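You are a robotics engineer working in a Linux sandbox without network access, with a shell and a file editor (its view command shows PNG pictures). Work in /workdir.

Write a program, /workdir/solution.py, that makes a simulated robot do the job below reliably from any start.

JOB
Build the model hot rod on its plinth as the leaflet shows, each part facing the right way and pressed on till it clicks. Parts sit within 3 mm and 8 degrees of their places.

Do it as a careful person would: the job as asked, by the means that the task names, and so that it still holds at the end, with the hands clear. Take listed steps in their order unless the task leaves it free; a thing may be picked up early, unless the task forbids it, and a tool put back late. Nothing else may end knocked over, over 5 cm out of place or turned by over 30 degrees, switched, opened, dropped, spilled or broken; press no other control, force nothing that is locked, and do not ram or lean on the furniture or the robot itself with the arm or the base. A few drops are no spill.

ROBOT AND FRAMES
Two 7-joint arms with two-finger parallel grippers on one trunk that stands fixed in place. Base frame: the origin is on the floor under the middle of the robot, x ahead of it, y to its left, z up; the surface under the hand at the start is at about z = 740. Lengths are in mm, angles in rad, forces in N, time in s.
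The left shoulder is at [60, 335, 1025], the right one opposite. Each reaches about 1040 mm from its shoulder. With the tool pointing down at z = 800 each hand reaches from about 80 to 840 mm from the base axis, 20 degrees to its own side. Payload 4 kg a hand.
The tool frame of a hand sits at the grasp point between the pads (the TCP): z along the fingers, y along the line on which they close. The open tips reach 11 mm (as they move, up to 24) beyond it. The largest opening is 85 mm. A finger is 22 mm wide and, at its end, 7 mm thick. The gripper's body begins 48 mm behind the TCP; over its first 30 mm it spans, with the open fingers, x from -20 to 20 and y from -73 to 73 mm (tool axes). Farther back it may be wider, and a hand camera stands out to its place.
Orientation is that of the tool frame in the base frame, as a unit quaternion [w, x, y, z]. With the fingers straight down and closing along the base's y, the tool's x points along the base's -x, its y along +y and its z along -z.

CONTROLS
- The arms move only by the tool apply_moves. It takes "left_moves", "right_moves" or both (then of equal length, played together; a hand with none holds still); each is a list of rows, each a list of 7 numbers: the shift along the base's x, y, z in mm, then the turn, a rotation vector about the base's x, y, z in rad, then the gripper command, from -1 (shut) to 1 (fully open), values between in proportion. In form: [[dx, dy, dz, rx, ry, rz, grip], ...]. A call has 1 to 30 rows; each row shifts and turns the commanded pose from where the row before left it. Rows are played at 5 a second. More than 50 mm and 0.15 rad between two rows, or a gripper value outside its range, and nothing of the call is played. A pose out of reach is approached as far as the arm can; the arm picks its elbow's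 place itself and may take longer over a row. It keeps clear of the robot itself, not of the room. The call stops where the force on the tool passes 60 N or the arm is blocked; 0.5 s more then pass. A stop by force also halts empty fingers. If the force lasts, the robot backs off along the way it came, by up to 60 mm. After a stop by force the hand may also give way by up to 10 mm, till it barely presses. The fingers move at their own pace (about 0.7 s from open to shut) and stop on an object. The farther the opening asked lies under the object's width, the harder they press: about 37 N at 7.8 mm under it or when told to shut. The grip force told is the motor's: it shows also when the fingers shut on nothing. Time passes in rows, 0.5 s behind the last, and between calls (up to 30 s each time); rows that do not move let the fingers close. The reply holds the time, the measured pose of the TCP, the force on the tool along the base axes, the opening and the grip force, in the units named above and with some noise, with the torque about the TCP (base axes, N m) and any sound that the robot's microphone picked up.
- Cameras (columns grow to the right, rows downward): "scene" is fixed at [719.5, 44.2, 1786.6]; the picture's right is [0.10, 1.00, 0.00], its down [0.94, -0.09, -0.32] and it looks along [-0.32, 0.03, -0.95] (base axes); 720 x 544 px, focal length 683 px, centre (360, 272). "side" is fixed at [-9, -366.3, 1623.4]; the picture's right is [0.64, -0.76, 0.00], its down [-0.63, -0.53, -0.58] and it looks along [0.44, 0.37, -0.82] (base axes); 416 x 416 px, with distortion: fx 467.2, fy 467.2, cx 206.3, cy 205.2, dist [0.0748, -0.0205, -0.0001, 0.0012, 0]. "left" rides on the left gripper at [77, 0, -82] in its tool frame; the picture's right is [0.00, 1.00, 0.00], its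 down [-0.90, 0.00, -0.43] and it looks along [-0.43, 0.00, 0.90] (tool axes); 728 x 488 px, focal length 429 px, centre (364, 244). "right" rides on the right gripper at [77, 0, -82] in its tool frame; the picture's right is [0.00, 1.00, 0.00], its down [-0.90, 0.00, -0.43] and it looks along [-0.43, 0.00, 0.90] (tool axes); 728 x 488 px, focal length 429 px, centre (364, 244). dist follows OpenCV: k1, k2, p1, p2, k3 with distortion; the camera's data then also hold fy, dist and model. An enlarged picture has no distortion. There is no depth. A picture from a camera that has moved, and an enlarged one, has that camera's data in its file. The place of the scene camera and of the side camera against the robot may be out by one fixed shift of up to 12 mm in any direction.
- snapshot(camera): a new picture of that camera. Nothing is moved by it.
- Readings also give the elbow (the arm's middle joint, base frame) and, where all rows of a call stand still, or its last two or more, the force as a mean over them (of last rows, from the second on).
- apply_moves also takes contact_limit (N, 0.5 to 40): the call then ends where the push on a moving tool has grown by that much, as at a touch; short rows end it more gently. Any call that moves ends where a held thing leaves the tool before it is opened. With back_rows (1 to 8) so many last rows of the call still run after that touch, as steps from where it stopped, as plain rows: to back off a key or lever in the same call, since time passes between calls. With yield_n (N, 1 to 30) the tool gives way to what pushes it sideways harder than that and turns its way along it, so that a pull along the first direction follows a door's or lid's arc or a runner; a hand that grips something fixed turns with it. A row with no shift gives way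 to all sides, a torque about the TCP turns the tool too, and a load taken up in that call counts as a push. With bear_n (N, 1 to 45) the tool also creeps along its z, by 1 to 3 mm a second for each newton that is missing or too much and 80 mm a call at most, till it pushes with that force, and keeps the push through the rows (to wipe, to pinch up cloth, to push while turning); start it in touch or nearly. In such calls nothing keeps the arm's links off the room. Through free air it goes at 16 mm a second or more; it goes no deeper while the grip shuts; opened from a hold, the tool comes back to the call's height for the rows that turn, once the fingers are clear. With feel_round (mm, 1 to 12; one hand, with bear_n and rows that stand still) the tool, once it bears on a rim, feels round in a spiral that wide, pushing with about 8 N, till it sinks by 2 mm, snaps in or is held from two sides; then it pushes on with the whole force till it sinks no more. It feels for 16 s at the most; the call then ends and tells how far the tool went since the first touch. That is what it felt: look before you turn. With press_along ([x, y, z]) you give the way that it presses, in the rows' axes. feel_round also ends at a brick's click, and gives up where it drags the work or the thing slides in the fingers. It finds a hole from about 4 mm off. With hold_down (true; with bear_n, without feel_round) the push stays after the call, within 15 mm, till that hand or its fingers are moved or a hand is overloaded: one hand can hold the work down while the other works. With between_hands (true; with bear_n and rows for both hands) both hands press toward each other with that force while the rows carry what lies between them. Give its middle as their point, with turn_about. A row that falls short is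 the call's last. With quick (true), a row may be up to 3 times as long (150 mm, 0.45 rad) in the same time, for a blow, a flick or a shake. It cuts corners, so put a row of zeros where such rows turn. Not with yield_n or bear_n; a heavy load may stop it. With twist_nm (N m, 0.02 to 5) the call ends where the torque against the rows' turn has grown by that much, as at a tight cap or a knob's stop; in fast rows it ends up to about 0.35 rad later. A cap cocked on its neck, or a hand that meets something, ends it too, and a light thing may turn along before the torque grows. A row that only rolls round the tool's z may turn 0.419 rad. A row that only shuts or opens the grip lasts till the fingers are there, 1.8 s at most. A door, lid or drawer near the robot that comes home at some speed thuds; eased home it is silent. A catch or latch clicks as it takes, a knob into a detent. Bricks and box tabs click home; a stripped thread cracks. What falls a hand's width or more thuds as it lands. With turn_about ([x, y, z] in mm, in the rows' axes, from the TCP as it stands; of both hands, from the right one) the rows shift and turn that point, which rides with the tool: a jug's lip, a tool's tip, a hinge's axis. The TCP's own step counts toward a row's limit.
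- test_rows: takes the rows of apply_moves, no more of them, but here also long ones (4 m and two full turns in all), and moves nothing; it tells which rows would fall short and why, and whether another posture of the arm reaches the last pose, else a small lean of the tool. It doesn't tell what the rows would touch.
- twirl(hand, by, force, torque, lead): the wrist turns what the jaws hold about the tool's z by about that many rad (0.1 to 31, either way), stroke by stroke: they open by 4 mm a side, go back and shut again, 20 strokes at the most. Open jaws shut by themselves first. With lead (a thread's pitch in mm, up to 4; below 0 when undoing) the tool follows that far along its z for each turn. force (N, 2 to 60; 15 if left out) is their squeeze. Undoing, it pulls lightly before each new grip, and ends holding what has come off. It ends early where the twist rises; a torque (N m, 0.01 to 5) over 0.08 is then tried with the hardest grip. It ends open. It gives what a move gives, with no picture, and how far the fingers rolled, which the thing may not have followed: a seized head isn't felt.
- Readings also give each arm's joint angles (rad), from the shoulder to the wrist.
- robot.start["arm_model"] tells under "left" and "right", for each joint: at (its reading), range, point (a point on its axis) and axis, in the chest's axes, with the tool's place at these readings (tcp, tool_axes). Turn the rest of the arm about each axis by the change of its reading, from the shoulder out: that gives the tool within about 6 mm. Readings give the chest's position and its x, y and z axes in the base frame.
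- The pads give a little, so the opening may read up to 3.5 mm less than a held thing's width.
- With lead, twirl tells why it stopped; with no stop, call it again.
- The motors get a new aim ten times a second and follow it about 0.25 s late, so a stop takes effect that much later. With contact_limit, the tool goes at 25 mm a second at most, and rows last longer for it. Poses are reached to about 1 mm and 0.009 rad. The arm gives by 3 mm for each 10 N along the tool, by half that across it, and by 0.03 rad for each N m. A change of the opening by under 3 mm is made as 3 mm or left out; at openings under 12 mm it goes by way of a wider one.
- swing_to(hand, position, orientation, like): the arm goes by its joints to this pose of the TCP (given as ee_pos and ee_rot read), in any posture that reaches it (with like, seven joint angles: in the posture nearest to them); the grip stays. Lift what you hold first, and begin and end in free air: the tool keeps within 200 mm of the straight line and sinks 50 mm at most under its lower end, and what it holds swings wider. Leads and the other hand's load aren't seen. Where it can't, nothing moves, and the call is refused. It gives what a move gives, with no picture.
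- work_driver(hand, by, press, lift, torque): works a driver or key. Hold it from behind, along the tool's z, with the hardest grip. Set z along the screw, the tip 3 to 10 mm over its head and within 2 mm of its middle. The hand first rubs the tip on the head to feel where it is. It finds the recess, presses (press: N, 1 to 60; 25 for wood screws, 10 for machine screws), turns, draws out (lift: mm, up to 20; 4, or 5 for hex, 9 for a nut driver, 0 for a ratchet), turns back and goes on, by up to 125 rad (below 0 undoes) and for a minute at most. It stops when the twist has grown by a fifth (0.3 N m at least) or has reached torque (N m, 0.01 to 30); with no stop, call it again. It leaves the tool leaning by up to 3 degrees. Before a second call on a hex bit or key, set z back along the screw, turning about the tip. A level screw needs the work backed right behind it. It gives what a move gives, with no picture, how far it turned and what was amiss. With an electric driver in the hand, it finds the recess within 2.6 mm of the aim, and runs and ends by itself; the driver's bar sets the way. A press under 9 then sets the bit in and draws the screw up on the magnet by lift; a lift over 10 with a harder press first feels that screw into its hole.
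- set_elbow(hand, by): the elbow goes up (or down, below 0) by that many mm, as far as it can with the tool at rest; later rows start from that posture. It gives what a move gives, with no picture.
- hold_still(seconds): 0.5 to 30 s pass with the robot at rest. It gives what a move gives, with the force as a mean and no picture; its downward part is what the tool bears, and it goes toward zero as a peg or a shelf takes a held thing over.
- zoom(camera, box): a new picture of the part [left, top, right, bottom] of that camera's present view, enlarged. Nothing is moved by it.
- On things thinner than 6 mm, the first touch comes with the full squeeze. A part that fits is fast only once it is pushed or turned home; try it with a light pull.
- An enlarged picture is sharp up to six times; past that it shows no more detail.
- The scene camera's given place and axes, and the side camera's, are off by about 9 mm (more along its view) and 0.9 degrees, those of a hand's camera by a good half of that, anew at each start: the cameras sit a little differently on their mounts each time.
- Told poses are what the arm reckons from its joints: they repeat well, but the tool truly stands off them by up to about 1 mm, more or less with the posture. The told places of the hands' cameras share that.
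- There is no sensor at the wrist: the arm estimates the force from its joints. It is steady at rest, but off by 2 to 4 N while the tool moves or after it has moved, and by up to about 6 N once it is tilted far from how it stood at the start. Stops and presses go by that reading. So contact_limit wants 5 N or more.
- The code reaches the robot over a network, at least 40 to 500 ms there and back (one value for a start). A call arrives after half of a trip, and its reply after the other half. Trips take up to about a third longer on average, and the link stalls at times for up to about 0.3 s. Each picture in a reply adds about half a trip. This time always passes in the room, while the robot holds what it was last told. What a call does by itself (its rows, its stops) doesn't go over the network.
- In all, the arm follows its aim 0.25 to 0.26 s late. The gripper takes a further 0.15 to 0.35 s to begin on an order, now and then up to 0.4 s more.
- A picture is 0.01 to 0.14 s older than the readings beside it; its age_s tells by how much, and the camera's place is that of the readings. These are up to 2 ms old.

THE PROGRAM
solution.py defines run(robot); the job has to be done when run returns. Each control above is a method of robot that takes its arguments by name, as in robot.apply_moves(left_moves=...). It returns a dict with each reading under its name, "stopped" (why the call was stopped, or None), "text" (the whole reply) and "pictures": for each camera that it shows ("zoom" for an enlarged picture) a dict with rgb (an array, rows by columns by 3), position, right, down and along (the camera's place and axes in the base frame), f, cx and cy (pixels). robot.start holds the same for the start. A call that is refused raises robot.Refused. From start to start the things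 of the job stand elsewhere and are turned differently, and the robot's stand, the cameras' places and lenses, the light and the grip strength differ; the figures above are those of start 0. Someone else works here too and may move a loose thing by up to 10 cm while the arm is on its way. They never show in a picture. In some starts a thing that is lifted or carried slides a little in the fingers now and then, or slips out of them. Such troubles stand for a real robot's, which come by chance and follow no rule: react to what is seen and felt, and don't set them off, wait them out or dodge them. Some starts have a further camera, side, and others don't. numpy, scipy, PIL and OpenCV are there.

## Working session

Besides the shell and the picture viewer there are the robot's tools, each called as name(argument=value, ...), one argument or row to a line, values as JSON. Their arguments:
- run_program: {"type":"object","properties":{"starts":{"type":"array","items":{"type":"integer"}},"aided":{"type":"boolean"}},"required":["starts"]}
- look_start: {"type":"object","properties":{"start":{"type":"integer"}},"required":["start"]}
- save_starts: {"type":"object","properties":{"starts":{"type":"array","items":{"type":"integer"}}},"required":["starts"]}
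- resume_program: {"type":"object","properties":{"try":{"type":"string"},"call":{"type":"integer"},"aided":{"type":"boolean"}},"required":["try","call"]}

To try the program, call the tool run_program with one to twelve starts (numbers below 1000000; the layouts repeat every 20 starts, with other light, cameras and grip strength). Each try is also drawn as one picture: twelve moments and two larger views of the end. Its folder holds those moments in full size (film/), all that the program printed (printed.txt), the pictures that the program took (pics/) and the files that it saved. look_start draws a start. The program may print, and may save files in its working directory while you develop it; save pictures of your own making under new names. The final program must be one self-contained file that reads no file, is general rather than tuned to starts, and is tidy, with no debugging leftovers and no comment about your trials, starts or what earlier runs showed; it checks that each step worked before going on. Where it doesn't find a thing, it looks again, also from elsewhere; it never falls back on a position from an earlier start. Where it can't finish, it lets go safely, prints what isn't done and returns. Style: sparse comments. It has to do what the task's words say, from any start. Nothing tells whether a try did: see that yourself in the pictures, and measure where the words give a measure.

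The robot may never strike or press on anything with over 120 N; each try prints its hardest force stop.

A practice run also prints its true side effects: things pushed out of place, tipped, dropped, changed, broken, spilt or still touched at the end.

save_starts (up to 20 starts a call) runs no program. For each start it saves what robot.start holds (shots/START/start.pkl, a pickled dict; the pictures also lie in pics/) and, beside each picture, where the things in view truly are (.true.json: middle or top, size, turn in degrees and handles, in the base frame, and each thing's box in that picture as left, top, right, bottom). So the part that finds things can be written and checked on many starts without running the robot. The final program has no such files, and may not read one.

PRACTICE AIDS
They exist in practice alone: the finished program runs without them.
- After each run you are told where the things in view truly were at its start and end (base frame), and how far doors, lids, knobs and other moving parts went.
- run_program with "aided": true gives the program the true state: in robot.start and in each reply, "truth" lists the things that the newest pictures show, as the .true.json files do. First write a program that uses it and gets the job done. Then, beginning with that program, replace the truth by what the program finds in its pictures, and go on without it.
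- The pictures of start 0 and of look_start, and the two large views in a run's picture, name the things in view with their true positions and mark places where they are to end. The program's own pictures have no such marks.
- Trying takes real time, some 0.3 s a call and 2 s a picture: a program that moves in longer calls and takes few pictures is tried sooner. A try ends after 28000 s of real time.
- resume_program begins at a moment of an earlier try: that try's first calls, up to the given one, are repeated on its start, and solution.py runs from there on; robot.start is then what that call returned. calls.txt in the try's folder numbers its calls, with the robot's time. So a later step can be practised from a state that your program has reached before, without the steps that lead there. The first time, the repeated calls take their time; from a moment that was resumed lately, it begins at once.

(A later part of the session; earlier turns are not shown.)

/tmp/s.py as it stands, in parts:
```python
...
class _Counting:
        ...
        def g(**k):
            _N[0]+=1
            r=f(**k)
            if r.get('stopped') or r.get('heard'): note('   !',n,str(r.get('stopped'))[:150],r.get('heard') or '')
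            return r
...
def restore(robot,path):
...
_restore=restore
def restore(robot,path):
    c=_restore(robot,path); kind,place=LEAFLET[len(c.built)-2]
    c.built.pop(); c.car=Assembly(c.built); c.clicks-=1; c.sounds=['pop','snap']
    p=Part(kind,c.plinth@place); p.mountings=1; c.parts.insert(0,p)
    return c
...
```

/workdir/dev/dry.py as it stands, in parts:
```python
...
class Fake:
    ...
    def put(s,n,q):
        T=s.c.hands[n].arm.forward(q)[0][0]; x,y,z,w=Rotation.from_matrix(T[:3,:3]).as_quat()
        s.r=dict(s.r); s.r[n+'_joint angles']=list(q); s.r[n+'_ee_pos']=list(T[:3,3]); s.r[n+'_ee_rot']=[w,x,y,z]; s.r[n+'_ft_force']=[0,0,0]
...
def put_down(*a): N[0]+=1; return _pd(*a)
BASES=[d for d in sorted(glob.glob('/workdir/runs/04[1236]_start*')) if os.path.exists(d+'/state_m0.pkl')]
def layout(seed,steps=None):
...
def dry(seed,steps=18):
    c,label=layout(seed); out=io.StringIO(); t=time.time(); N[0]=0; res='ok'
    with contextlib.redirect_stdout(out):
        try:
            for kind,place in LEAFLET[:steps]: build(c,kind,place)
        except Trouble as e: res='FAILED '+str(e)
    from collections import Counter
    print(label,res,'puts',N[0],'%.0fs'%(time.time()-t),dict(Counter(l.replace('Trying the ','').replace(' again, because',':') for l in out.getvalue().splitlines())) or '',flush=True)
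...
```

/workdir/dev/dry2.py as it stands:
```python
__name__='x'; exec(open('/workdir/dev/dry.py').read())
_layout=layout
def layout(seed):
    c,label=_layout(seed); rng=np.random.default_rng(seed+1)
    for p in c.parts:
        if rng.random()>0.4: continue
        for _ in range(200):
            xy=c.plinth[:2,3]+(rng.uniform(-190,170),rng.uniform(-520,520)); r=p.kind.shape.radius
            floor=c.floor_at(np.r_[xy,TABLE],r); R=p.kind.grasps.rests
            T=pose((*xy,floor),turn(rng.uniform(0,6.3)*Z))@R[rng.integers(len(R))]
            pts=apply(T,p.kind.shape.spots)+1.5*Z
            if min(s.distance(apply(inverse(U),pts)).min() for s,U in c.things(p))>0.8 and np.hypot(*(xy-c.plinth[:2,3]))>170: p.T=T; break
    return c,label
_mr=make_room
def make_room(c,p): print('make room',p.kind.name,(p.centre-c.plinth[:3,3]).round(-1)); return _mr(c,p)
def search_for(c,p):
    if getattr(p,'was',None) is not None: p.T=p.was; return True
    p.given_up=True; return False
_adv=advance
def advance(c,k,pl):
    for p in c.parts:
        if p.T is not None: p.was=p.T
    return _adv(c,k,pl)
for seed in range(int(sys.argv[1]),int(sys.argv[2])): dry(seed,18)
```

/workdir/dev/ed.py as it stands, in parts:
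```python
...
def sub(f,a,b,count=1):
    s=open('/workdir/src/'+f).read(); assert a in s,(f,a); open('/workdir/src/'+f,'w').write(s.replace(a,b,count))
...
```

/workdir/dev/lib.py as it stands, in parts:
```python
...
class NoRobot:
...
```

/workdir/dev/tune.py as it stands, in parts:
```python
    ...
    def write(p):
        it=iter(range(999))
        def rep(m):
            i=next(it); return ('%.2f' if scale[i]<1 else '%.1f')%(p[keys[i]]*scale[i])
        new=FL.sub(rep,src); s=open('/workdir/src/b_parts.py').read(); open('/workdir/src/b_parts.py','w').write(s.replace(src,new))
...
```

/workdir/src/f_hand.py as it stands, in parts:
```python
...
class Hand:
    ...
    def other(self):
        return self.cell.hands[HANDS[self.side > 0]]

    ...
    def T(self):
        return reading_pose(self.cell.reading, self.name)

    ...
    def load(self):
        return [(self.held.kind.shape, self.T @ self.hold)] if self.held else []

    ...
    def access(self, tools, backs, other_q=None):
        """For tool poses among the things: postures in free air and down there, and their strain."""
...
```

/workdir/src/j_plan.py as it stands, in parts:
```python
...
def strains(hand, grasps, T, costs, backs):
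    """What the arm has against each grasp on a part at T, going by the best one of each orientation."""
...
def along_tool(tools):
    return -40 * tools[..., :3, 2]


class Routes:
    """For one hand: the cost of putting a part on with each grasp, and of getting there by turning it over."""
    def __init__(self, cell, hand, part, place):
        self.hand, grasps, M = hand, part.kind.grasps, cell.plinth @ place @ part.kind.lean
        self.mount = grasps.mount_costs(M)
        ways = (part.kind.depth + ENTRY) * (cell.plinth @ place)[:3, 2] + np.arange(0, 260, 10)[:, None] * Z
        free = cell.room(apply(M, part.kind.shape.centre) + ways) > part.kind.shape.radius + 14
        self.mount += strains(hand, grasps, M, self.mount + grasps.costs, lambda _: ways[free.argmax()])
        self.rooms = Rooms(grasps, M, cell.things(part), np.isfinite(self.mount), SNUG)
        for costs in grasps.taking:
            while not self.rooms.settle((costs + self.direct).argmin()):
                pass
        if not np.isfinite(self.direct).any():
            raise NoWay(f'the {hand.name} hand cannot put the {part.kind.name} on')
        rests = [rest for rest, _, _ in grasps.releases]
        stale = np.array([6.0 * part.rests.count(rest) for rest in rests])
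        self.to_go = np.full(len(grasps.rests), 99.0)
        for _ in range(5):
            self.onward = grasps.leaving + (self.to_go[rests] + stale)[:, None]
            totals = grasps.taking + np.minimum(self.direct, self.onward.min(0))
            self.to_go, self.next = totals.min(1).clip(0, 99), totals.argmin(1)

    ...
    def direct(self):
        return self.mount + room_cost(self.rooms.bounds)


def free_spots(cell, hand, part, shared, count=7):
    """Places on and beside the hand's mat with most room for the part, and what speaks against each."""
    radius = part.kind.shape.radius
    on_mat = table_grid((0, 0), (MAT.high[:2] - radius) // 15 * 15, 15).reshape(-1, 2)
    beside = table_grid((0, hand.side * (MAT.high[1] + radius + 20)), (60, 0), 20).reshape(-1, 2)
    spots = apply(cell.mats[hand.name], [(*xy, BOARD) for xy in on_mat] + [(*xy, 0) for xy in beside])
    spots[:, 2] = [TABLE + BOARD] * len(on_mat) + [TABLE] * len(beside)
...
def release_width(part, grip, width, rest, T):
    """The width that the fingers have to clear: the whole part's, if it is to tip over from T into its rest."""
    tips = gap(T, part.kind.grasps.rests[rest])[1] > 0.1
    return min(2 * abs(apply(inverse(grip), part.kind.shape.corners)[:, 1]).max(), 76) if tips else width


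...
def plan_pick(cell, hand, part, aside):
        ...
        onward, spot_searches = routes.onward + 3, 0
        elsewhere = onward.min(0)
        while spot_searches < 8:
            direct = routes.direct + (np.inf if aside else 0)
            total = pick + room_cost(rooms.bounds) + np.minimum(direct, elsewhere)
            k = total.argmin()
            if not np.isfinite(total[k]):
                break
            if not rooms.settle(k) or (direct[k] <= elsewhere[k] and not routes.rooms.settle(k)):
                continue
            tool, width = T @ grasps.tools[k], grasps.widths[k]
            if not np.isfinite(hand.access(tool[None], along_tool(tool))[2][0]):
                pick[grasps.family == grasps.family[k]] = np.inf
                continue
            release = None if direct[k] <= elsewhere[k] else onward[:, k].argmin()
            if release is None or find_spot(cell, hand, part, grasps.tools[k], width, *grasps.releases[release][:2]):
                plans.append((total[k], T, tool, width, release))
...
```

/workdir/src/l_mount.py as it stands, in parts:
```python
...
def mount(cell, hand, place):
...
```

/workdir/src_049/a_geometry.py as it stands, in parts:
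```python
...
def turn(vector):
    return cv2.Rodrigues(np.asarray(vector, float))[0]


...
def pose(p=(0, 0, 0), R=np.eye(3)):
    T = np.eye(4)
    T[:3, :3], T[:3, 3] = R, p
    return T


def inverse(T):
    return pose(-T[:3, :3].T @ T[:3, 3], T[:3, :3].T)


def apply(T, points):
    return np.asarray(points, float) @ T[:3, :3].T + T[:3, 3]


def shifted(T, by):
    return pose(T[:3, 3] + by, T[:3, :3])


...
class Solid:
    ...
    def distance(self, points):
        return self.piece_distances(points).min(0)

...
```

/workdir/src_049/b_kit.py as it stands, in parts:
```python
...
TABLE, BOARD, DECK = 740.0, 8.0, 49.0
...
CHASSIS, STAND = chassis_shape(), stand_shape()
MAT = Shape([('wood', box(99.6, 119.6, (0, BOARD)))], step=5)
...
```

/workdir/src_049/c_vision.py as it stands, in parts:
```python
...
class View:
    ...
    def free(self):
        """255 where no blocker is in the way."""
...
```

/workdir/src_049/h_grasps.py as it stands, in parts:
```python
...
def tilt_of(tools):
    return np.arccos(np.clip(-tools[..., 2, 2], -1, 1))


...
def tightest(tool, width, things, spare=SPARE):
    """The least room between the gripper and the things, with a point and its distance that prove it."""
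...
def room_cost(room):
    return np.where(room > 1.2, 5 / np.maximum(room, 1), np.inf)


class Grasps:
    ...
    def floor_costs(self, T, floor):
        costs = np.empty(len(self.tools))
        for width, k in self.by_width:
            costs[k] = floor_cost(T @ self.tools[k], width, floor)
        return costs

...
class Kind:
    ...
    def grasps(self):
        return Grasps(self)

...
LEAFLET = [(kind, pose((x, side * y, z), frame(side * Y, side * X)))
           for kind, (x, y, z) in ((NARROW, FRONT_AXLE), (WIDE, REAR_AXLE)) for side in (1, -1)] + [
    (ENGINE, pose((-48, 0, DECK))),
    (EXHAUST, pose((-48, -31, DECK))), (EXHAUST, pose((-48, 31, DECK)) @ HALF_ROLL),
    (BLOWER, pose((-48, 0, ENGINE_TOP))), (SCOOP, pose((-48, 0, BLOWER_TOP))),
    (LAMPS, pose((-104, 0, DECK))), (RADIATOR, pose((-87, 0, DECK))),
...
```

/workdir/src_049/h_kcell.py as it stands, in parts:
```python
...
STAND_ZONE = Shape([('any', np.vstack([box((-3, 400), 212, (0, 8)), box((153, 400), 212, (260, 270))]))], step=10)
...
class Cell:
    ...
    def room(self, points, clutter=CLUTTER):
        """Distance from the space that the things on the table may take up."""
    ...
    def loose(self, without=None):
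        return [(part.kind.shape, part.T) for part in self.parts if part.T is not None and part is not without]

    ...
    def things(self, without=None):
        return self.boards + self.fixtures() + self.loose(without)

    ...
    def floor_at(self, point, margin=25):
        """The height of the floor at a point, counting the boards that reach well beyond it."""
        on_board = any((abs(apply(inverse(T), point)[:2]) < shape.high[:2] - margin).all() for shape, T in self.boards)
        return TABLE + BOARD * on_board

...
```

```bash
cd /workdir && python3 - <<'EOF'
import glob,re,numpy as np
seen=set()
for f in sorted(glob.glob('runs/0[2-4]*/log.txt')):
    P=[[float(v) for v in m.split()] for m in re.findall(r'MOUNTED .*\[([^\]]*)\]',open(f).read())]
    if len(P)>8:
        P=np.array(P); d=np.diff(P,axis=0); k=np.linalg.norm(d,axis=1).argmax()
        if np.linalg.norm(d[k])>15: print(f.split('/')[1],k+1,d[k].round())
EOF
grep -l "car has been moved\|search_for_car\|car moved" runs/*/log.txt runs/*/printed.txt | wc -l; grep -h "car has been moved" -B3 -A6 runs/04*/log.txt | cut -c1-140 | head -30
```

```text
025_start1 3 [  2. -22.]
042_start402 1 [-2. 16.]
2
141 t302 r347 v26 fed -1.83 [ 0.21  0.07 -1.83] [-1.7 -0.7  0.2]
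143 t303 r348 v27 hold [0.72 0.87 0.87 0.88 0.88] 1 [0.12 0.22 0.09] [-0.   -0.02  0.01]
144 t303 r349 v28 car 0.19 (0.19 0.17 0.15) [-0.21  2.01 -0.51] [0.02 0.03 0.79]
144 t303 r349 v28 TROUBLE the car has been moved 
150 t318 r357 v28 carry 3 [ 28. 111. 124.] [108. 471. 156.]
155 t325 r361 v29 hold [0.68 0.85 0.85 0.85 0.89] 1 [ 0.04 -0.46 -0.  ] [0.   0.19 0.01]
157 t332 r364 v29 fed 1.62 [ 0.13 -0.3   1.62] [-1.   0.2  5.9]
160 t337 r366 v29 plan narrow wheel left 7.66 up [ 1. -0.  0.] tilt 0.00 w 39.90 room 12.00 None
167 t346 r369 v31 examine narrow wheel 1.08 (0.99 0.10) (420 420 368 368 329)
167 t346 r370 v31 plan narrow wheel left 7.61 up [ 1. -0. -0.] tilt 0.02 w 39.90 room 12.00 None
```

```bash
sleep 560; cat /tmp/d0.txt /tmp/d1.txt | grep -v "s $" | cut -c1-330;  cat /tmp/d0.txt /tmp/d1.txt | wc -l
```

```text
309 043_start409 at [606.  66.] yaw -158 ok puts 13 107s {'exhaust: the place of the exhaust is out of reach.': 3}
312 043_start408 at [360.  50.] yaw 22 ok puts 10 105s {'narrow wheel: the place of the narrow wheel is out of reach.': 1}
26
```

```bash
cd /workdir && cat > dev/dry3.py <<'EOF'
__name__='x'; exec(open('/workdir/dev/dry.py').read())
def layout(seed):
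    rng=np.random.default_rng(seed)
    while True:
        d=BASES[rng.integers(len(BASES))]; c=restore(NoRobot(),d+'/state_m0.pkl')
        if any(p.T is None for p in c.parts): continue
        by=turn(rng.uniform(0,6.3)*Z)@X*rng.uniform(40,100); P=shifted(c.plinth,by)
        pts=apply(P,CHASSIS.spots); low=pts[pts[:,2]<TABLE+14]
        if min(shape.distance(apply(inverse(T),low)).min() for shape,T in c.boards+c.loose()+[(STAND_ZONE,c.stand)])>3 and low[:,0].min()>c.plinth[0,3]-215: break
    c.plinth=P; c.robot=Fake(c); c.mishaps=(Trouble,)
    for h in c.hands.values(): c.robot.put(h.name,h.q)
    c.reading=c.robot.r
    return c,f'{seed} {os.path.basename(d)} by {by[:2].round()}'
for seed in range(int(sys.argv[1]),int(sys.argv[2])): dry(seed,18)
EOF
sleep 575; cat /tmp/d0.txt /tmp/d1.txt | wc -l
```

```text
34
```

```bash
cd /workdir; while pgrep -f dry2.py >/dev/null && [ $((++n)) -lt 50 ]; do sleep 10; done; cat /tmp/d0.txt /tmp/d1.txt | grep -v "s $" | cut -c1-400;  cat /tmp/d0.txt /tmp/d1.txt | wc -l
```

```text
309 043_start409 at [606.  66.] yaw -158 ok puts 13 107s {'exhaust: the place of the exhaust is out of reach.': 3}
312 043_start408 at [360.  50.] yaw 22 ok puts 10 105s {'narrow wheel: the place of the narrow wheel is out of reach.': 1}
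316 041_start309 at [600.  42.] yaw -160 FAILED the windscreen could not be put on puts 11 636s {'make room windscreen [130. 160.   0.]': 1, 'make room windscreen [100. 160.   0.]': 1, 'make room windscreen [ 80. 160.   0.]': 1, 'make room windscreen [ 50. 160.   0.]': 14, 'make room windscreen [ 30. 160.   0.]': 9, 'make room windscreen [ 20. 160.   0.]': 3, 'make room windscreen [ 70. 160.   0.]
317 046_start428 at [561. -49.] yaw 174 ok puts 13 58s {'headlamp bar: the place of the headlamp bar is out of reach.': 3}
336 042_start403 at [600. -72.] yaw -61 ok puts 12 119s {'wide wheel: no way for the right hand to press on the car.': 3, 'wide wheel: the right hand did not get through: out of reach.': 1}
44
```

```bash
cd /workdir && export OMP_NUM_THREADS=1 OPENBLAS_NUM_THREADS=1; (python3 dev/dry3.py 400 416 > /tmp/d0.txt 2>&1 &); sed '$d' dev/dry2.py > /tmp/d8.py; cat >> /tmp/d8.py <<'EOF'
def E(*a): print(*a,file=sys.stderr)
n=[0]
def make_room(c,p):
    n[0]+=1
    place=next(pl for k,pl in LEAFLET[len(c.built)-1:] if k is p.kind); g=p.kind.grasps
    E('part',p.centre,'up',p.T[2,:3],'x',p.T[:3,0],'mat',c.mats['left'][:3,3],MAT.high,'stand',c.stand[:3,3],'floor',c.floor_at(p.centre))
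    pick=g.costs+g.floor_costs(p.T,c.floor_at(p.centre)); E(' floor ok',np.isfinite(pick).sum())
    for h in c.hands.values():
        s=pick+strains(h,g,p.T,pick,along_tool); k=np.flatnonzero(np.isfinite(s)); room=[tightest(p.T@g.tools[j],g.widths[j],c.things(p))[0] for j in k[:300]]
        try: R=Routes(c,h,p,place); d=np.isfinite(R.direct).sum(); lv=np.isfinite(g.leaving[:,k]).any(0).sum()
        except NoWay: d=lv=None
        E(' ',h.name,'reach',len(k),'room',np.sum(np.array(room)>1.2),'direct',d,'leaving',lv)
    if n[0]>4: raise SystemExit
    return _mr(c,p)
dry(316,18)
EOF
timeout 560 python3 /tmp/d8.py 2>&1 | cut -c1-250
```

```text
part [726.58 197.46 743.81] up [-0.99  0.   -0.17] x [-0.05  0.16 -0.99] mat [648.16 370.72 740.72] [ 99.6 119.6   8. ] stand [779.02  95.77 741.88] floor 740.0
 floor ok 1934
  left reach 1422 room 248 direct 11046 leaving 1422
  right reach 0 room 0 direct 9494 leaving 0
part [702.39 197.49 743.81] up [-0.99  0.   -0.17] x [-0.05  0.16 -0.99] mat [648.16 370.72 740.72] [ 99.6 119.6   8. ] stand [779.02  95.77 741.88] floor 740.0
 floor ok 1934
  left reach 1474 room 262 direct 11046 leaving 1474
  right reach 0 room 0 direct 9494 leaving 0
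part [678.18 197.53 743.81] up [-0.99  0.   -0.17] x [-0.05  0.16 -0.99] mat [648.16 370.72 740.72] [ 99.6 119.6   8. ] stand [779.02  95.77 741.88] floor 740.0
 floor ok 1934
  left reach 1556 room 262 direct 11046 leaving 1556
  right reach 0 room 0 direct 9494 leaving 0
part [653.96 197.57 743.81] up [-0.99  0.   -0.17] x [-0.05  0.16 -0.99] mat [648.16 370.72 740.72] [ 99.6 119.6   8. ] stand [779.02  95.77 741.88] floor 740.0
 floor ok 1934
  left reach 1632 room 262 direct 11046 leaving 1632
  right reach 0 room 0 direct 9494 leaving 0
part [629.73 197.62 743.81] up [-0.99  0.   -0.17] x [-0.05  0.16 -0.99] mat [648.16 370.72 740.72] [ 99.6 119.6   8. ] stand [779.02  95.77 741.88] floor 740.0
 floor ok 1934
  left reach 1675 room 262 direct 11046 leaving 1675
  right reach 378 room 22 direct 9494 leaving 378
```

```bash
cd /workdir && export OMP_NUM_THREADS=1 OPENBLAS_NUM_THREADS=1; sed '$d' dev/dry2.py > /tmp/d8.py; cat >> /tmp/d8.py <<'EOF'
def E(*a): print(*a,file=sys.stderr)
def make_room(c,p): raise SystemExit
_fs=find_spot
def find_spot(cell,hand,part,grip,width,rest,T):
    r=_fs(cell,hand,part,grip,width,rest,T)
    if part.kind.name=='windscreen':
        g=part.kind.grasps; taker=part.routes.hand; f=part.routes.next[rest]; again=g.rests[rest]@g.tools[f]
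        spots=free_spots(cell,hand,part,False) if taker is hand else [s for o in (hand,taker) for s in free_spots(cell,o,part,True)]
        P=np.array([pose(s,turn(a*np.pi/6*Z)) for s,_ in spots for a in range(12)]); things=cell.things(part)
        a=np.isfinite(hand.access(P@T@grip,20*Z)[2]); b=np.isfinite(taker.access(P@again,along_tool(P@again),taker.other.parked)[2]); k=np.flatnonzero(a&b)
        E(hand.name,taker.name,'found',r is not None,'rest',rest,'to_go',part.routes.to_go[rest],'n',len(P),a.sum(),b.sum(),len(k),'tilts',np.degrees([tilt_of(T@grip),tilt_of(again)]),'room',[max([tightest(P[j]@U,w,things)[0] for j in k[:20]],default=None) for U,w in ((T@grip,width),(T@grip,release_width(part,grip,width,rest,T)),(again,g.widths[f]))])
    return r
_pp3=plan_pick
def plan_pick(c,h,part,aside):
    try: return _pp3(c,h,part,aside)
    except NoWay as e: E('plan',e,h.name,aside); raise
_t=take
def take(*a):
    try: return _t(*a)
    except NoWay as e: E('take',e,a[1].name,a[2].name); raise
dry(316,18)
EOF
timeout 560 python3 /tmp/d8.py 2>&1 | sed 's/np.float64//g' | cut -c1-200 | tail -24
```

```text
left left found False rest 0 to_go 17.270955407797935 n 84 84 31 31 tilts [ 2.02 62.02] room [np.float32(9.385972), np.float32(9.385972), np.float32(-0.3525195)]
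left left found False rest 0 to_go 17.270955407797935 n 84 84 31 31 tilts [ 2.02 62.02] room [np.float32(9.385972), np.float32(9.385972), np.float32(-0.3525195)]
left left found False rest 0 to_go 17.270955407797935 n 84 84 31 31 tilts [12.98 62.02] room [np.float32(10.703762), np.float32(10.703762), np.float32(-0.3525195)]
left left found False rest 0 to_go 17.270955407797935 n 84 84 31 31 tilts [20.48 62.02] room [np.float32(8.050996), np.float32(8.050996), np.float32(-0.3525195)]
left left found False rest 0 to_go 17.270955407797935 n 84 84 31 31 tilts [ 5.48 62.02] room [np.float32(8.230931), np.float32(8.230931), np.float32(-0.3525195)]
left left found False rest 0 to_go 17.270955407797935 n 84 84 31 31 tilts [12.98 62.02] room [np.float32(10.703762), np.float32(10.703762), np.float32(-0.3525195)]
left left found False rest 0 to_go 17.270955407797935 n 84 84 31 31 tilts [20.48 62.02] room [np.float32(8.050996), np.float32(8.050996), np.float32(-0.3525195)]
left left found False rest 0 to_go 17.270955407797935 n 84 75 31 24 tilts [27.98 62.02] room [np.float32(8.714762), np.float32(8.714762), np.float32(-0.3525195)]
plan no way to take the windscreen left False
take no way to take the windscreen left left
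plan no way to take the windscreen right True
take no way to take the windscreen right left
plan no way to take the windscreen right False
take no way to take the windscreen right right
left right found False rest 0 to_go 18.07257385420249 n 168 86 44 13 tilts [ 2.02 62.02] room [np.float32(9.880806), np.float32(9.880806), np.float32(-0.20920038)]
left right found False rest 0 to_go 18.07257385420249 n 168 86 44 13 tilts [ 2.02 62.02] room [np.float32(9.880806), np.float32(9.880806), np.float32(-0.20920038)]
left right found False rest 0 to_go 18.07257385420249 n 168 102 44 19 tilts [12.98 62.02] room [np.float32(11.218898), np.float32(11.218898), np.float32(-0.20920038)]
left right found False rest 0 to_go 18.07257385420249 n 168 102 44 16 tilts [20.48 62.02] room [np.float32(8.478813), np.float32(8.478813), np.float32(-0.20920038)]
left right found False rest 0 to_go 18.07257385420249 n 168 92 44 15 tilts [ 5.48 62.02] room [np.float32(8.752347), np.float32(8.752347), np.float32(-0.20920038)]
left right found False rest 0 to_go 18.07257385420249 n 168 102 44 19 tilts [12.98 62.02] room [np.float32(11.218898), np.float32(11.218898), np.float32(-0.20920038)]
left right found False rest 0 to_go 18.07257385420249 n 168 102 44 16 tilts [20.48 62.02] room [np.float32(8.565282), np.float32(8.565282), np.float32(-0.20920038)]
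left right found False rest 0 to_go 18.07257385420249 n 168 98 44 14 tilts [27.98 62.02] room [np.float32(9.142061), np.float32(9.142061), np.float32(-0.20920038)]
plan no way to take the windscreen left True
take no way to take the windscreen left right
```

```bash
cd /workdir && sed -n 1,128p src/h_grasps.py | grep -n "def tightest" -A22; grep -n "def room_cost" -A6 src/*.py; grep -n "def floor_cost" -A14 src/h_grasps.py | head -40; grep -n "boards\|mats" src/g_layout.py src/i_survey.py; grep -n "def find_board" -A16 src/*.py; cat /tmp/d0.txt | cut -c1-300
```

```text
54:def tightest(tool, width, things, spare=SPARE):
55-    """The least room between the gripper and the things, with a point and its distance that prove it."""
56-    solid, points = swept_hand(round(width), spare)
57-    points = apply(tool, points)
58-    found = (ROOMY, np.zeros(3), ROOMY)
59-    for shape, T in things:
60-        local = apply(inverse(T), points)
61-        near = np.flatnonzero(((local > shape.low - ROOMY) & (local < shape.high + ROOMY)).all(1))
62-        if not len(near):
63-            continue
64-        apart = shape.distance(local[near])
65-        if shape in (MAT, RACK):
66-            apart = np.where(apart > 0, 3 * apart + 1.3, apart)
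67-        if apart.min() < found[0]:
68-            found = (apart.min(), points[near[apart.argmin()]], max(apart.min(), 0))
69-        if shape not in (MAT, RACK) and apart.min() < found[0] + 4:
70-            theirs = apply(T, shape.edge_points)
71-            apart = solid.distance(apply(inverse(tool), theirs))
72-            if apart.min() < found[0]:
73-                found = (apart.min(), theirs[apart.argmin()], 0)
74-    return found
75-
76-
src/h_grasps.py:84:def room_cost(room):
src/h_grasps.py-85-    return np.where(room > 1.2, 5 / np.maximum(room, 1), np.inf)
src/h_grasps.py-86-
src/h_grasps.py-87-
src/h_grasps.py-88-class Grasps:
src/h_grasps.py-89-    """All pinches on a kind of part, what speaks against each, and how they turn it over on the table."""
src/h_grasps.py-90-
77:def floor_cost(tools, width, floor):
78-    """What speaks against each of these tool poses over a floor of this height."""
79-    solid = swept_hand(round(width))[0]
80-    tilt, room = tilt_of(tools), (tools[:, 2, :3] @ solid.outermost.T).min(1) + tools[:, 2, 3] - floor
81-    return np.where((tilt < STEEPEST) & (room > 0.1), tilt ** 2 + 2 / np.maximum(room, 1), np.inf)
82-
83-
84-def room_cost(room):
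85-    return np.where(room > 1.2, 5 / np.maximum(room, 1), np.inf)
86-
87-
88-class Grasps:
89-    """All pinches on a kind of part, what speaks against each, and how they turn it over on the table."""
90-
91-    def __init__(self, kind):
--
118:    def floor_costs(self, T, floor):
119-        costs = np.empty(len(self.tools))
120-        for width, k in self.by_width:
121-            costs[k] = floor_cost(T @ self.tools[k], width, floor)
122-        return costs
123-
124-    def mount_costs(self, T):
125-        tilt = tilt_of(T @ self.tools)
126-        return np.where(tilt < 0.9, 25 * tilt ** 2 + self.push_costs, np.inf)
127-
128-
129-class Rooms:
130-    """Upper bounds on the room that each grasp has at one pose of the part, made exact on demand."""
131-
132-    def __init__(self, grasps, T, things, wanted, spare=SPARE):
src/i_survey.py:58:    views = [view.behind([(STAND, cell.stand), (CHASSIS, cell.plinth)] + cell.boards) for view in views]
src/i_survey.py:102:        mat = cell.mats[hand.name] = find_board(cell, views + wide, MAT, middle + (30, 0), (90, 90), degrees)
src/i_survey.py:105:        cell.boards.append((MAT, mat))
src/i_survey.py:107:        cell.boards += [] if rack is None else [(RACK, rack)]
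src/i_survey.py:132:    sides = sorted(cell.mats, key=lambda name: name != part.kind.side)
src/i_survey.py:133:    mats = [cell.mats[name][:2, 3] + (-30, 0) for name in sides]
src/i_survey.py:135:    patches += [(mats[0], 200), (cell.plinth[:2, 3] + (-40, 0), 200), (mats[1], 200)]
src/i_survey.py:57:def find_board(cell, views, shape, middle, half, degrees):
src/i_survey.py-58-    views = [view.behind([(STAND, cell.stand), (CHASSIS, cell.plinth)] + cell.boards) for view in views]
src/i_survey.py-59-    support, T = best_fit(views, shape, sweep(views, shape, middle, half, degrees, 3))
src/i_survey.py-60-    note('board', support, T)
src/i_survey.py-61-    return T if support > 0.2 else None
src/i_survey.py-62-
src/i_survey.py-63-
src/i_survey.py-64-def look_over(hand, point, radius, distance, count=4):
src/i_survey.py-65-    """Enlarged views of a patch of the table from several sides."""
src/i_survey.py-66-    hand.other.park()
src/i_survey.py-67-    views = []
src/i_survey.py-68-    for tilt, bearing in ((0.5, 1.3), (0.5, 0), (0.5, -1.3), (0.1, np.pi), (0.45, 0.65), (0.45, -0.65), (0.2, 0)):
src/i_survey.py-69-        if len(views) < count and hand.go_view(point, slanted(tilt, bearing * hand.side), distance):
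src/i_survey.py-70-            views.append(hand.look(point, radius, tiles=2 if radius > 100 else 1).behind(hand.load))
src/i_survey.py-71-    if not views:
src/i_survey.py-72-        raise NoWay(f'the {hand.name} camera cannot get over {point.round()}')
src/i_survey.py-73-    return views
400 041_start315 by [-44.  40.] ok puts 12 97s 
401 042_start405 by [-33.  29.] ok puts 11 98s 
402 041_start309 by [-49.  54.] ok puts 10 87s 
```

```bash
cd /workdir && python3 - <<'EOF'
import pickle,glob,numpy as np
Z=[]
for f in sorted(glob.glob('runs/04[1236]_start*/state_m0.pkl')):
    S=pickle.load(open(f,'rb')); Z.append([S['plinth'][2,3]-740]+[T[2,3]-740 for m,T in S['boards'] if m]+[max(abs(T[2,:2]).max()*100 for m,T in S['boards'] if m)])
Z=np.array(Z); print(np.percentile(Z,[0,10,50,90,100],axis=0).round(2))
EOF
grep -n "def best_fit" -A12 src/*.py; grep -n "UPRIGHT\|^TABLE\|^BOARD" src/*.py | head; sed -n 92,128p src/i_survey.py
```

```text
[[-0.06 -1.21 -0.25  0.07]
 [-0.05 -0.83 -0.14  0.08]
 [-0.01  0.21  0.28  0.16]
 [ 0.04  1.07  0.89  0.23]
 [ 0.08  1.37  1.18  0.35]]
src/g_layout.py:71:def best_fit(views, shape, guesses):
src/g_layout.py-72-    """The support and the pose of the guess that fits the pictures best."""
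src/g_layout.py-73-    fitted = [fit(views, shape, T, (8, 3, 1.5), ON_TABLE, starts=8) for T in guesses]
src/g_layout.py-74-    return best_of((firm(*edge_support(views, shape, T)), T) for T in fitted)
src/g_layout.py-75-
src/g_layout.py-76-
src/g_layout.py-77-def firm(support, length):
src/g_layout.py-78-    return support * length / (length + 200)
src/g_layout.py-79-
src/g_layout.py-80-
src/g_layout.py-81-def rough_fit(view, shape, T):
src/g_layout.py-82-    """Where a shape is according to a camera that may still be out by a centimetre."""
src/g_layout.py-83-    T = shifted(T, slide_onto(view, shape, T, 14))
src/b_kit.py:6:TABLE, BOARD, DECK = 740.0, 8.0, 49.0


def survey(cell):
    wide = find_roughly(cell)
    calibrate_cameras(cell, wide)
    for hand in cell.hands.values():
        likely, degrees = cell.plinth[:2, 3] + (20, 290 * hand.side), np.arange(-9, 10, 3)
        mat = find_board(cell, wide, MAT, likely, (130, 150), degrees)
        middle = (likely if mat is None else mat[:2, 3]) + (-30, 0)
        views = look_over(hand, np.r_[middle, TABLE + 15], 230, 470)
        mat = cell.mats[hand.name] = find_board(cell, views + wide, MAT, middle + (30, 0), (90, 90), degrees)
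        if mat is None:
            raise Trouble(f'the {hand.name} mat is not to be seen')
        cell.boards.append((MAT, mat))
        rack = find_board(cell, views + wide, RACK, mat[:2, 3] + (-175, 0), (60, 130), np.arange(-36, 37, 4))
        cell.boards += [] if rack is None else [(RACK, rack)]
        take_stock(cell, views, mat[:2, 3] + (-30, 0), (190, 180), lambda part: part.kind.side == hand.name)


def recognise(cell, views, part):
    """Takes the part's pose afresh from close pictures; tells whether it is there."""
    kind, lowest = part.kind, apply(part.T, part.kind.shape.corners)[:, 2].min()
    floors = GROUND if lowest < TABLE + BOARD + 4 else np.maximum(lowest + np.array([-9, 0, 6]), TABLE)
    views = [view.behind(cell.standing_over(floors) + cell.loose(part)) for view in views]
    spots = [part.centre[:2], *likely_spots(views, kind.shape, part.centre[:2], (27, 27), floors, 1)]
    found = sightings(cell, views, kind, spots, floors, cell.things(part), [part.T]) or [(0, 0, part.T)]
    favour = 1.12 if part.sure else 1.03
    _, quality, T = max(found, key=lambda f: f[0] * (favour if kind.same(f[2], part.T, 8, 0.5) else 1))
    T = min((T @ twin for twin in kind.twins), key=lambda U: gap(U, part.T)[1])
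    note('examine', kind.name, quality, gap(T, part.T, kind.shape.centre), [round(f[0]) for f in found[:5]], show=(views, kind.shape, T))
    part.last_seen, part.T = part.centre, right_way_round(views, kind, T, part.T) if quality > 0.3 else None
    return quality > 0.3


def look_closely(cell, hand, part):
    return recognise(cell, look_over(hand, part.centre, part.kind.shape.radius + 25, 250, count=2), part)
```

```bash
cd /workdir && cp solution.py final_049.py && cat > /tmp/e.py <<'EOF'
import sys; sys.path.insert(0,'/workdir/dev')
from ed import *
sub('i_survey.py','''    return T if support > 0.2 else None
''','''    return shifted(T, (TABLE - T[2, 3]) * Z) if support > 0.2 else None
''')
EOF
python3 /tmp/e.py; export OMP_NUM_THREADS=1 OPENBLAS_NUM_THREADS=1
python3 - <<'EOF'
s=open('/workdir/dev/dry.py').read()
s=s.replace("BASES=[","_restore=restore\ndef restore(*a):\n    c=_restore(*a)\n    for _,T in c.boards: T[2,3]=TABLE\n    for T in c.mats.values(): T[2,3]=TABLE\n    return c\nBASES=[",1)
open('/workdir/dev/dry.py','w').write(s)
EOF
timeout 280 python3 dev/dry2.py 316 317 | cut -c1-300; (python3 dev/dry3.py 416 426 > /tmp/d1.txt 2>&1 &); sleep 300; cut -c1-300 /tmp/d0.txt /tmp/d1.txt
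```

```text
316 041_start309 at [600.  42.] yaw -160 ok puts 12 82s 
400 041_start315 by [-44.  40.] ok puts 12 97s 
401 042_start405 by [-33.  29.] ok puts 11 98s 
402 041_start309 by [-49.  54.] ok puts 10 87s 
403 043_start411 by [ 53. -21.] ok puts 7 84s 
404 046_start418 by [-56.  17.] ok puts 8 102s {'steering column: the place of the steering column is out of reach.': 1}
405 042_start406 by [33. 23.] ok puts 9 85s 
406 043_start413 by [-37. -53.] ok puts 10 92s 
407 041_start314 by [-44.   1.] ok puts 7 90s 
416 043_start410 by [-55.   4.] ok puts 13 104s 
417 041_start314 by [-81.  37.] ok puts 6 90s 
418 046_start415 by [-43. -14.] ok puts 10 79s 
```

```bash
cd /workdir && cat > /tmp/e.py <<'EOF'
import sys; sys.path.insert(0,'/workdir/dev')
from ed import *
sub('j_plan.py','''        free = cell.room(apply(M, part.kind.shape.centre) + ways) > part.kind.shape.radius + 14
        self.mount += strains(hand, grasps, M, self.mount + grasps.costs, lambda _: ways[free.argmax()])
''','''        self.back = ways[(cell.room(apply(M, part.kind.shape.centre) + ways) > part.kind.shape.radius + 14).argmax()]
        self.mount += strains(hand, grasps, M, self.mount + grasps.costs, lambda _: self.back)
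''')
sub('j_plan.py','''            while not self.rooms.settle((costs + self.direct).argmin()):
''','''            while not self.settle((costs + self.direct).argmin()):
''')
sub('j_plan.py','''        return self.mount + room_cost(self.rooms.bounds)
''','''        return self.mount + room_cost(self.rooms.bounds)

    def settle(self, k):
        """Works out room and reach for putting the part on with grasp k; tells whether that was known already."""
        known, family = self.rooms.settle(k), self.rooms.grasps.family
        if not known and np.isfinite(self.direct[k]) and np.isinf(self.hand.access(self.rooms.tools[[k]], self.back)[2]):
            self.mount[family == family[k]] = np.inf
        return known
''')
sub('j_plan.py','not routes.rooms.settle(k)','not routes.settle(k)')
EOF
python3 /tmp/e.py; export OMP_NUM_THREADS=1 OPENBLAS_NUM_THREADS=1; sleep 240; (python3 dev/dry.py 153 154 4; python3 dev/dry2.py 309 310;  python3 dev/dry2.py 317 318) 2>&1 | cut -c1-300; cat /tmp/d0.txt /tmp/d1.txt | grep -v "s $" | cut -c1-300;  cat /tmp/d0.txt /tmp/d1.txt | wc -l
```

```text
Still running in the background as job /tmp/bash_jobs.1000/0f4e3adc04ce (pid 19181).
```

```bash
cd /workdir; cat /tmp/bash_jobs.1000/0f4e3adc04ce/std*; python3 dev/final.py; awk 'length>120 {print FILENAME": "FNR": "length}' final.py
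```

```text
153 043_start412 at [383. 125.] yaw 16 ok puts 3 20s {'narrow wheel: the place of the narrow wheel is out of reach.': 1}
309 043_start409 at [606.  66.] yaw -158 ok puts 9 154s 
317 046_start428 at [561. -49.] yaw 174 ok puts 9 129s 
404 046_start418 by [-56.  17.] ok puts 8 102s {'steering column: the place of the steering column is out of reach.': 1}
420 043_start407 by [ 44. -32.] ok puts 14 95s {'headlamp bar: the place of the headlamp bar is out of reach.': 3}
21
2669 lines; longest 122 False 0
final.py: 1387: 122
final.py: 1481: 121
final.py: 1625: 121
final.py: 2072: 121
```

```bash
cd /workdir; for n in 1387 1481 1625 2072; do sed -n ${n}p final.py; done; diff final_049.py final.py
```

```text
        index = (np.hstack([bearing, self.layers[sight]]) * width + cells[..., 1] + reach) * width + cells[..., 0] + reach
        if other is not STAND_ZONE and np.linalg.norm(apply(U, other.centre) - centre) < other.radius + shape.radius], 0)
        self.push_costs += 4 * kind.round * (self.tools[:, 2, 0] < 0)  # a camera over the car is in the other hand's way
        if not known and np.isfinite(self.direct[k]) and np.isinf(self.hand.access(self.rooms.tools[[k]], self.back)[2]):
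975a976
>         strain = np.maximum(strain, self.strain(high))
1053c1054
<         """Goes to a posture through free air, by another way where a swing is refused."""
---
>         """Goes to a posture through free air: by a narrow way if need be, by another where a swing is refused."""
1054a1056,1059
>             try:
>                 stops = self.route(goal)
>             except NoWay:
>                 stops = self.route(goal, room=10)
1056c1061
<                 for stop in self.route(goal):
---
>                 for stop in stops:
1889c1894
<     return T if support > 0.2 else None
---
>     return shifted(T, (TABLE - T[2, 3]) * Z) if support > 0.2 else None
2009a2015,2017
> ENTRY = 9.0  # mm from its peg's tip at which a part is lined up
> 
> 
2040c2048,2050
<         self.mount += strains(hand, grasps, M, self.mount + grasps.costs, lambda _: 25 * M[:3, 2])
---
>         ways = (part.kind.depth + ENTRY) * (cell.plinth @ place)[:3, 2] + np.arange(0, 260, 10)[:, None] * Z
>         self.back = ways[(cell.room(apply(M, part.kind.shape.centre) + ways) > part.kind.shape.radius + 14).argmax()]
>         self.mount += strains(hand, grasps, M, self.mount + grasps.costs, lambda _: self.back)
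2043c2053
<             while not self.rooms.settle((costs + self.direct).argmin()):
---
>             while not self.settle((costs + self.direct).argmin()):
2044a2055,2056
>         if not np.isfinite(self.direct).any():
>             raise NoWay(f'the {hand.name} hand cannot put the {part.kind.name} on')
2056a2069,2075
>     def settle(self, k):
>         """Works out room and reach for putting the part on with grasp k; tells whether that was known already."""
>         known, family = self.rooms.settle(k), self.rooms.grasps.family
>         if not known and np.isfinite(self.direct[k]) and np.isinf(self.hand.access(self.rooms.tools[[k]], self.back)[2]):
>             self.mount[family == family[k]] = np.inf
>         return known
> 
2128c2147
<             if not rooms.settle(k) or (direct[k] <= elsewhere[k] and not routes.rooms.settle(k)):
---
>             if not rooms.settle(k) or (direct[k] <= elsewhere[k] and not routes.settle(k)):
2156c2175
<     options = sorted(options, key=lambda option: option[0])
---
>     options, cut_off = sorted(options, key=lambda option: option[0]), []
2160a2180,2181
>             if any(abs(high[k] - posture).max() < 0.5 for posture in cut_off):
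>                 continue
2162c2183,2186
<                 return tools[k], np.linspace(high[k], low[k], 3)
---
>                 with suppress(NoWay):
>                     hand.route(high[k])
>                     return tools[k], np.linspace(high[k], low[k], 3)
>                 cut_off.append(high[k])
2337d2360
< ENTRY = 9.0
2453,2454c2476,2477
<     side = (cell.plinth @ place)[1, 2] if part.kind.round else part.centre[1] - cell.plinth[1, 3] / 2
<     return sorted(nearer_first(cell, side), key=lambda hand: hand.effort // 12)
---
>     point = apply(cell.plinth @ place, 200 * Z) if part.kind.round else part.centre
>     return sorted(nearer_first(cell, point[1] - cell.plinth[1, 3] / 2), key=lambda hand: hand.effort // 12)
2541c2564
<     for (holder, builder), part in itertools.product(((0, 0), (1, 0), (1, 1)), parts):
---
>     for (holder, builder), part in itertools.product(((0, 0), (1, 0), (1, 1), (0, 1)), parts):
```

```bash
cd /workdir; cat > /tmp/e.py <<'EOF'
import sys; sys.path.insert(0,'/workdir/dev')
from ed import *
sub('j_plan.py','''        known, family = self.rooms.settle(k), self.rooms.grasps.family
        if not known and np.isfinite(self.direct[k]) and np.isinf(self.hand.access(self.rooms.tools[[k]], self.back)[2]):
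''','''        known, family, tool = self.rooms.settle(k), self.rooms.grasps.family, self.rooms.tools[k]
        if not known and np.isfinite(self.direct[k]) and np.isinf(self.hand.access(tool[None], self.back)[2][0]):
''')
sub('h_grasps.py',"  # a camera over the car is in the other hand's way","  # the camera would be in the other hand's way")
EOF
python3 /tmp/e.py; pkill -f dry3.py; python3 dev/final.py && cp final.py solution.py && python3 -m py_compile solution.py && OMP_NUM_THREADS=1 python3 dev/dry3.py 420 421 | cut -c1-200
```

```text
2669 lines; longest 122 False 0
420 043_start407 by [ 44. -32.] ok puts 11 119s 
```

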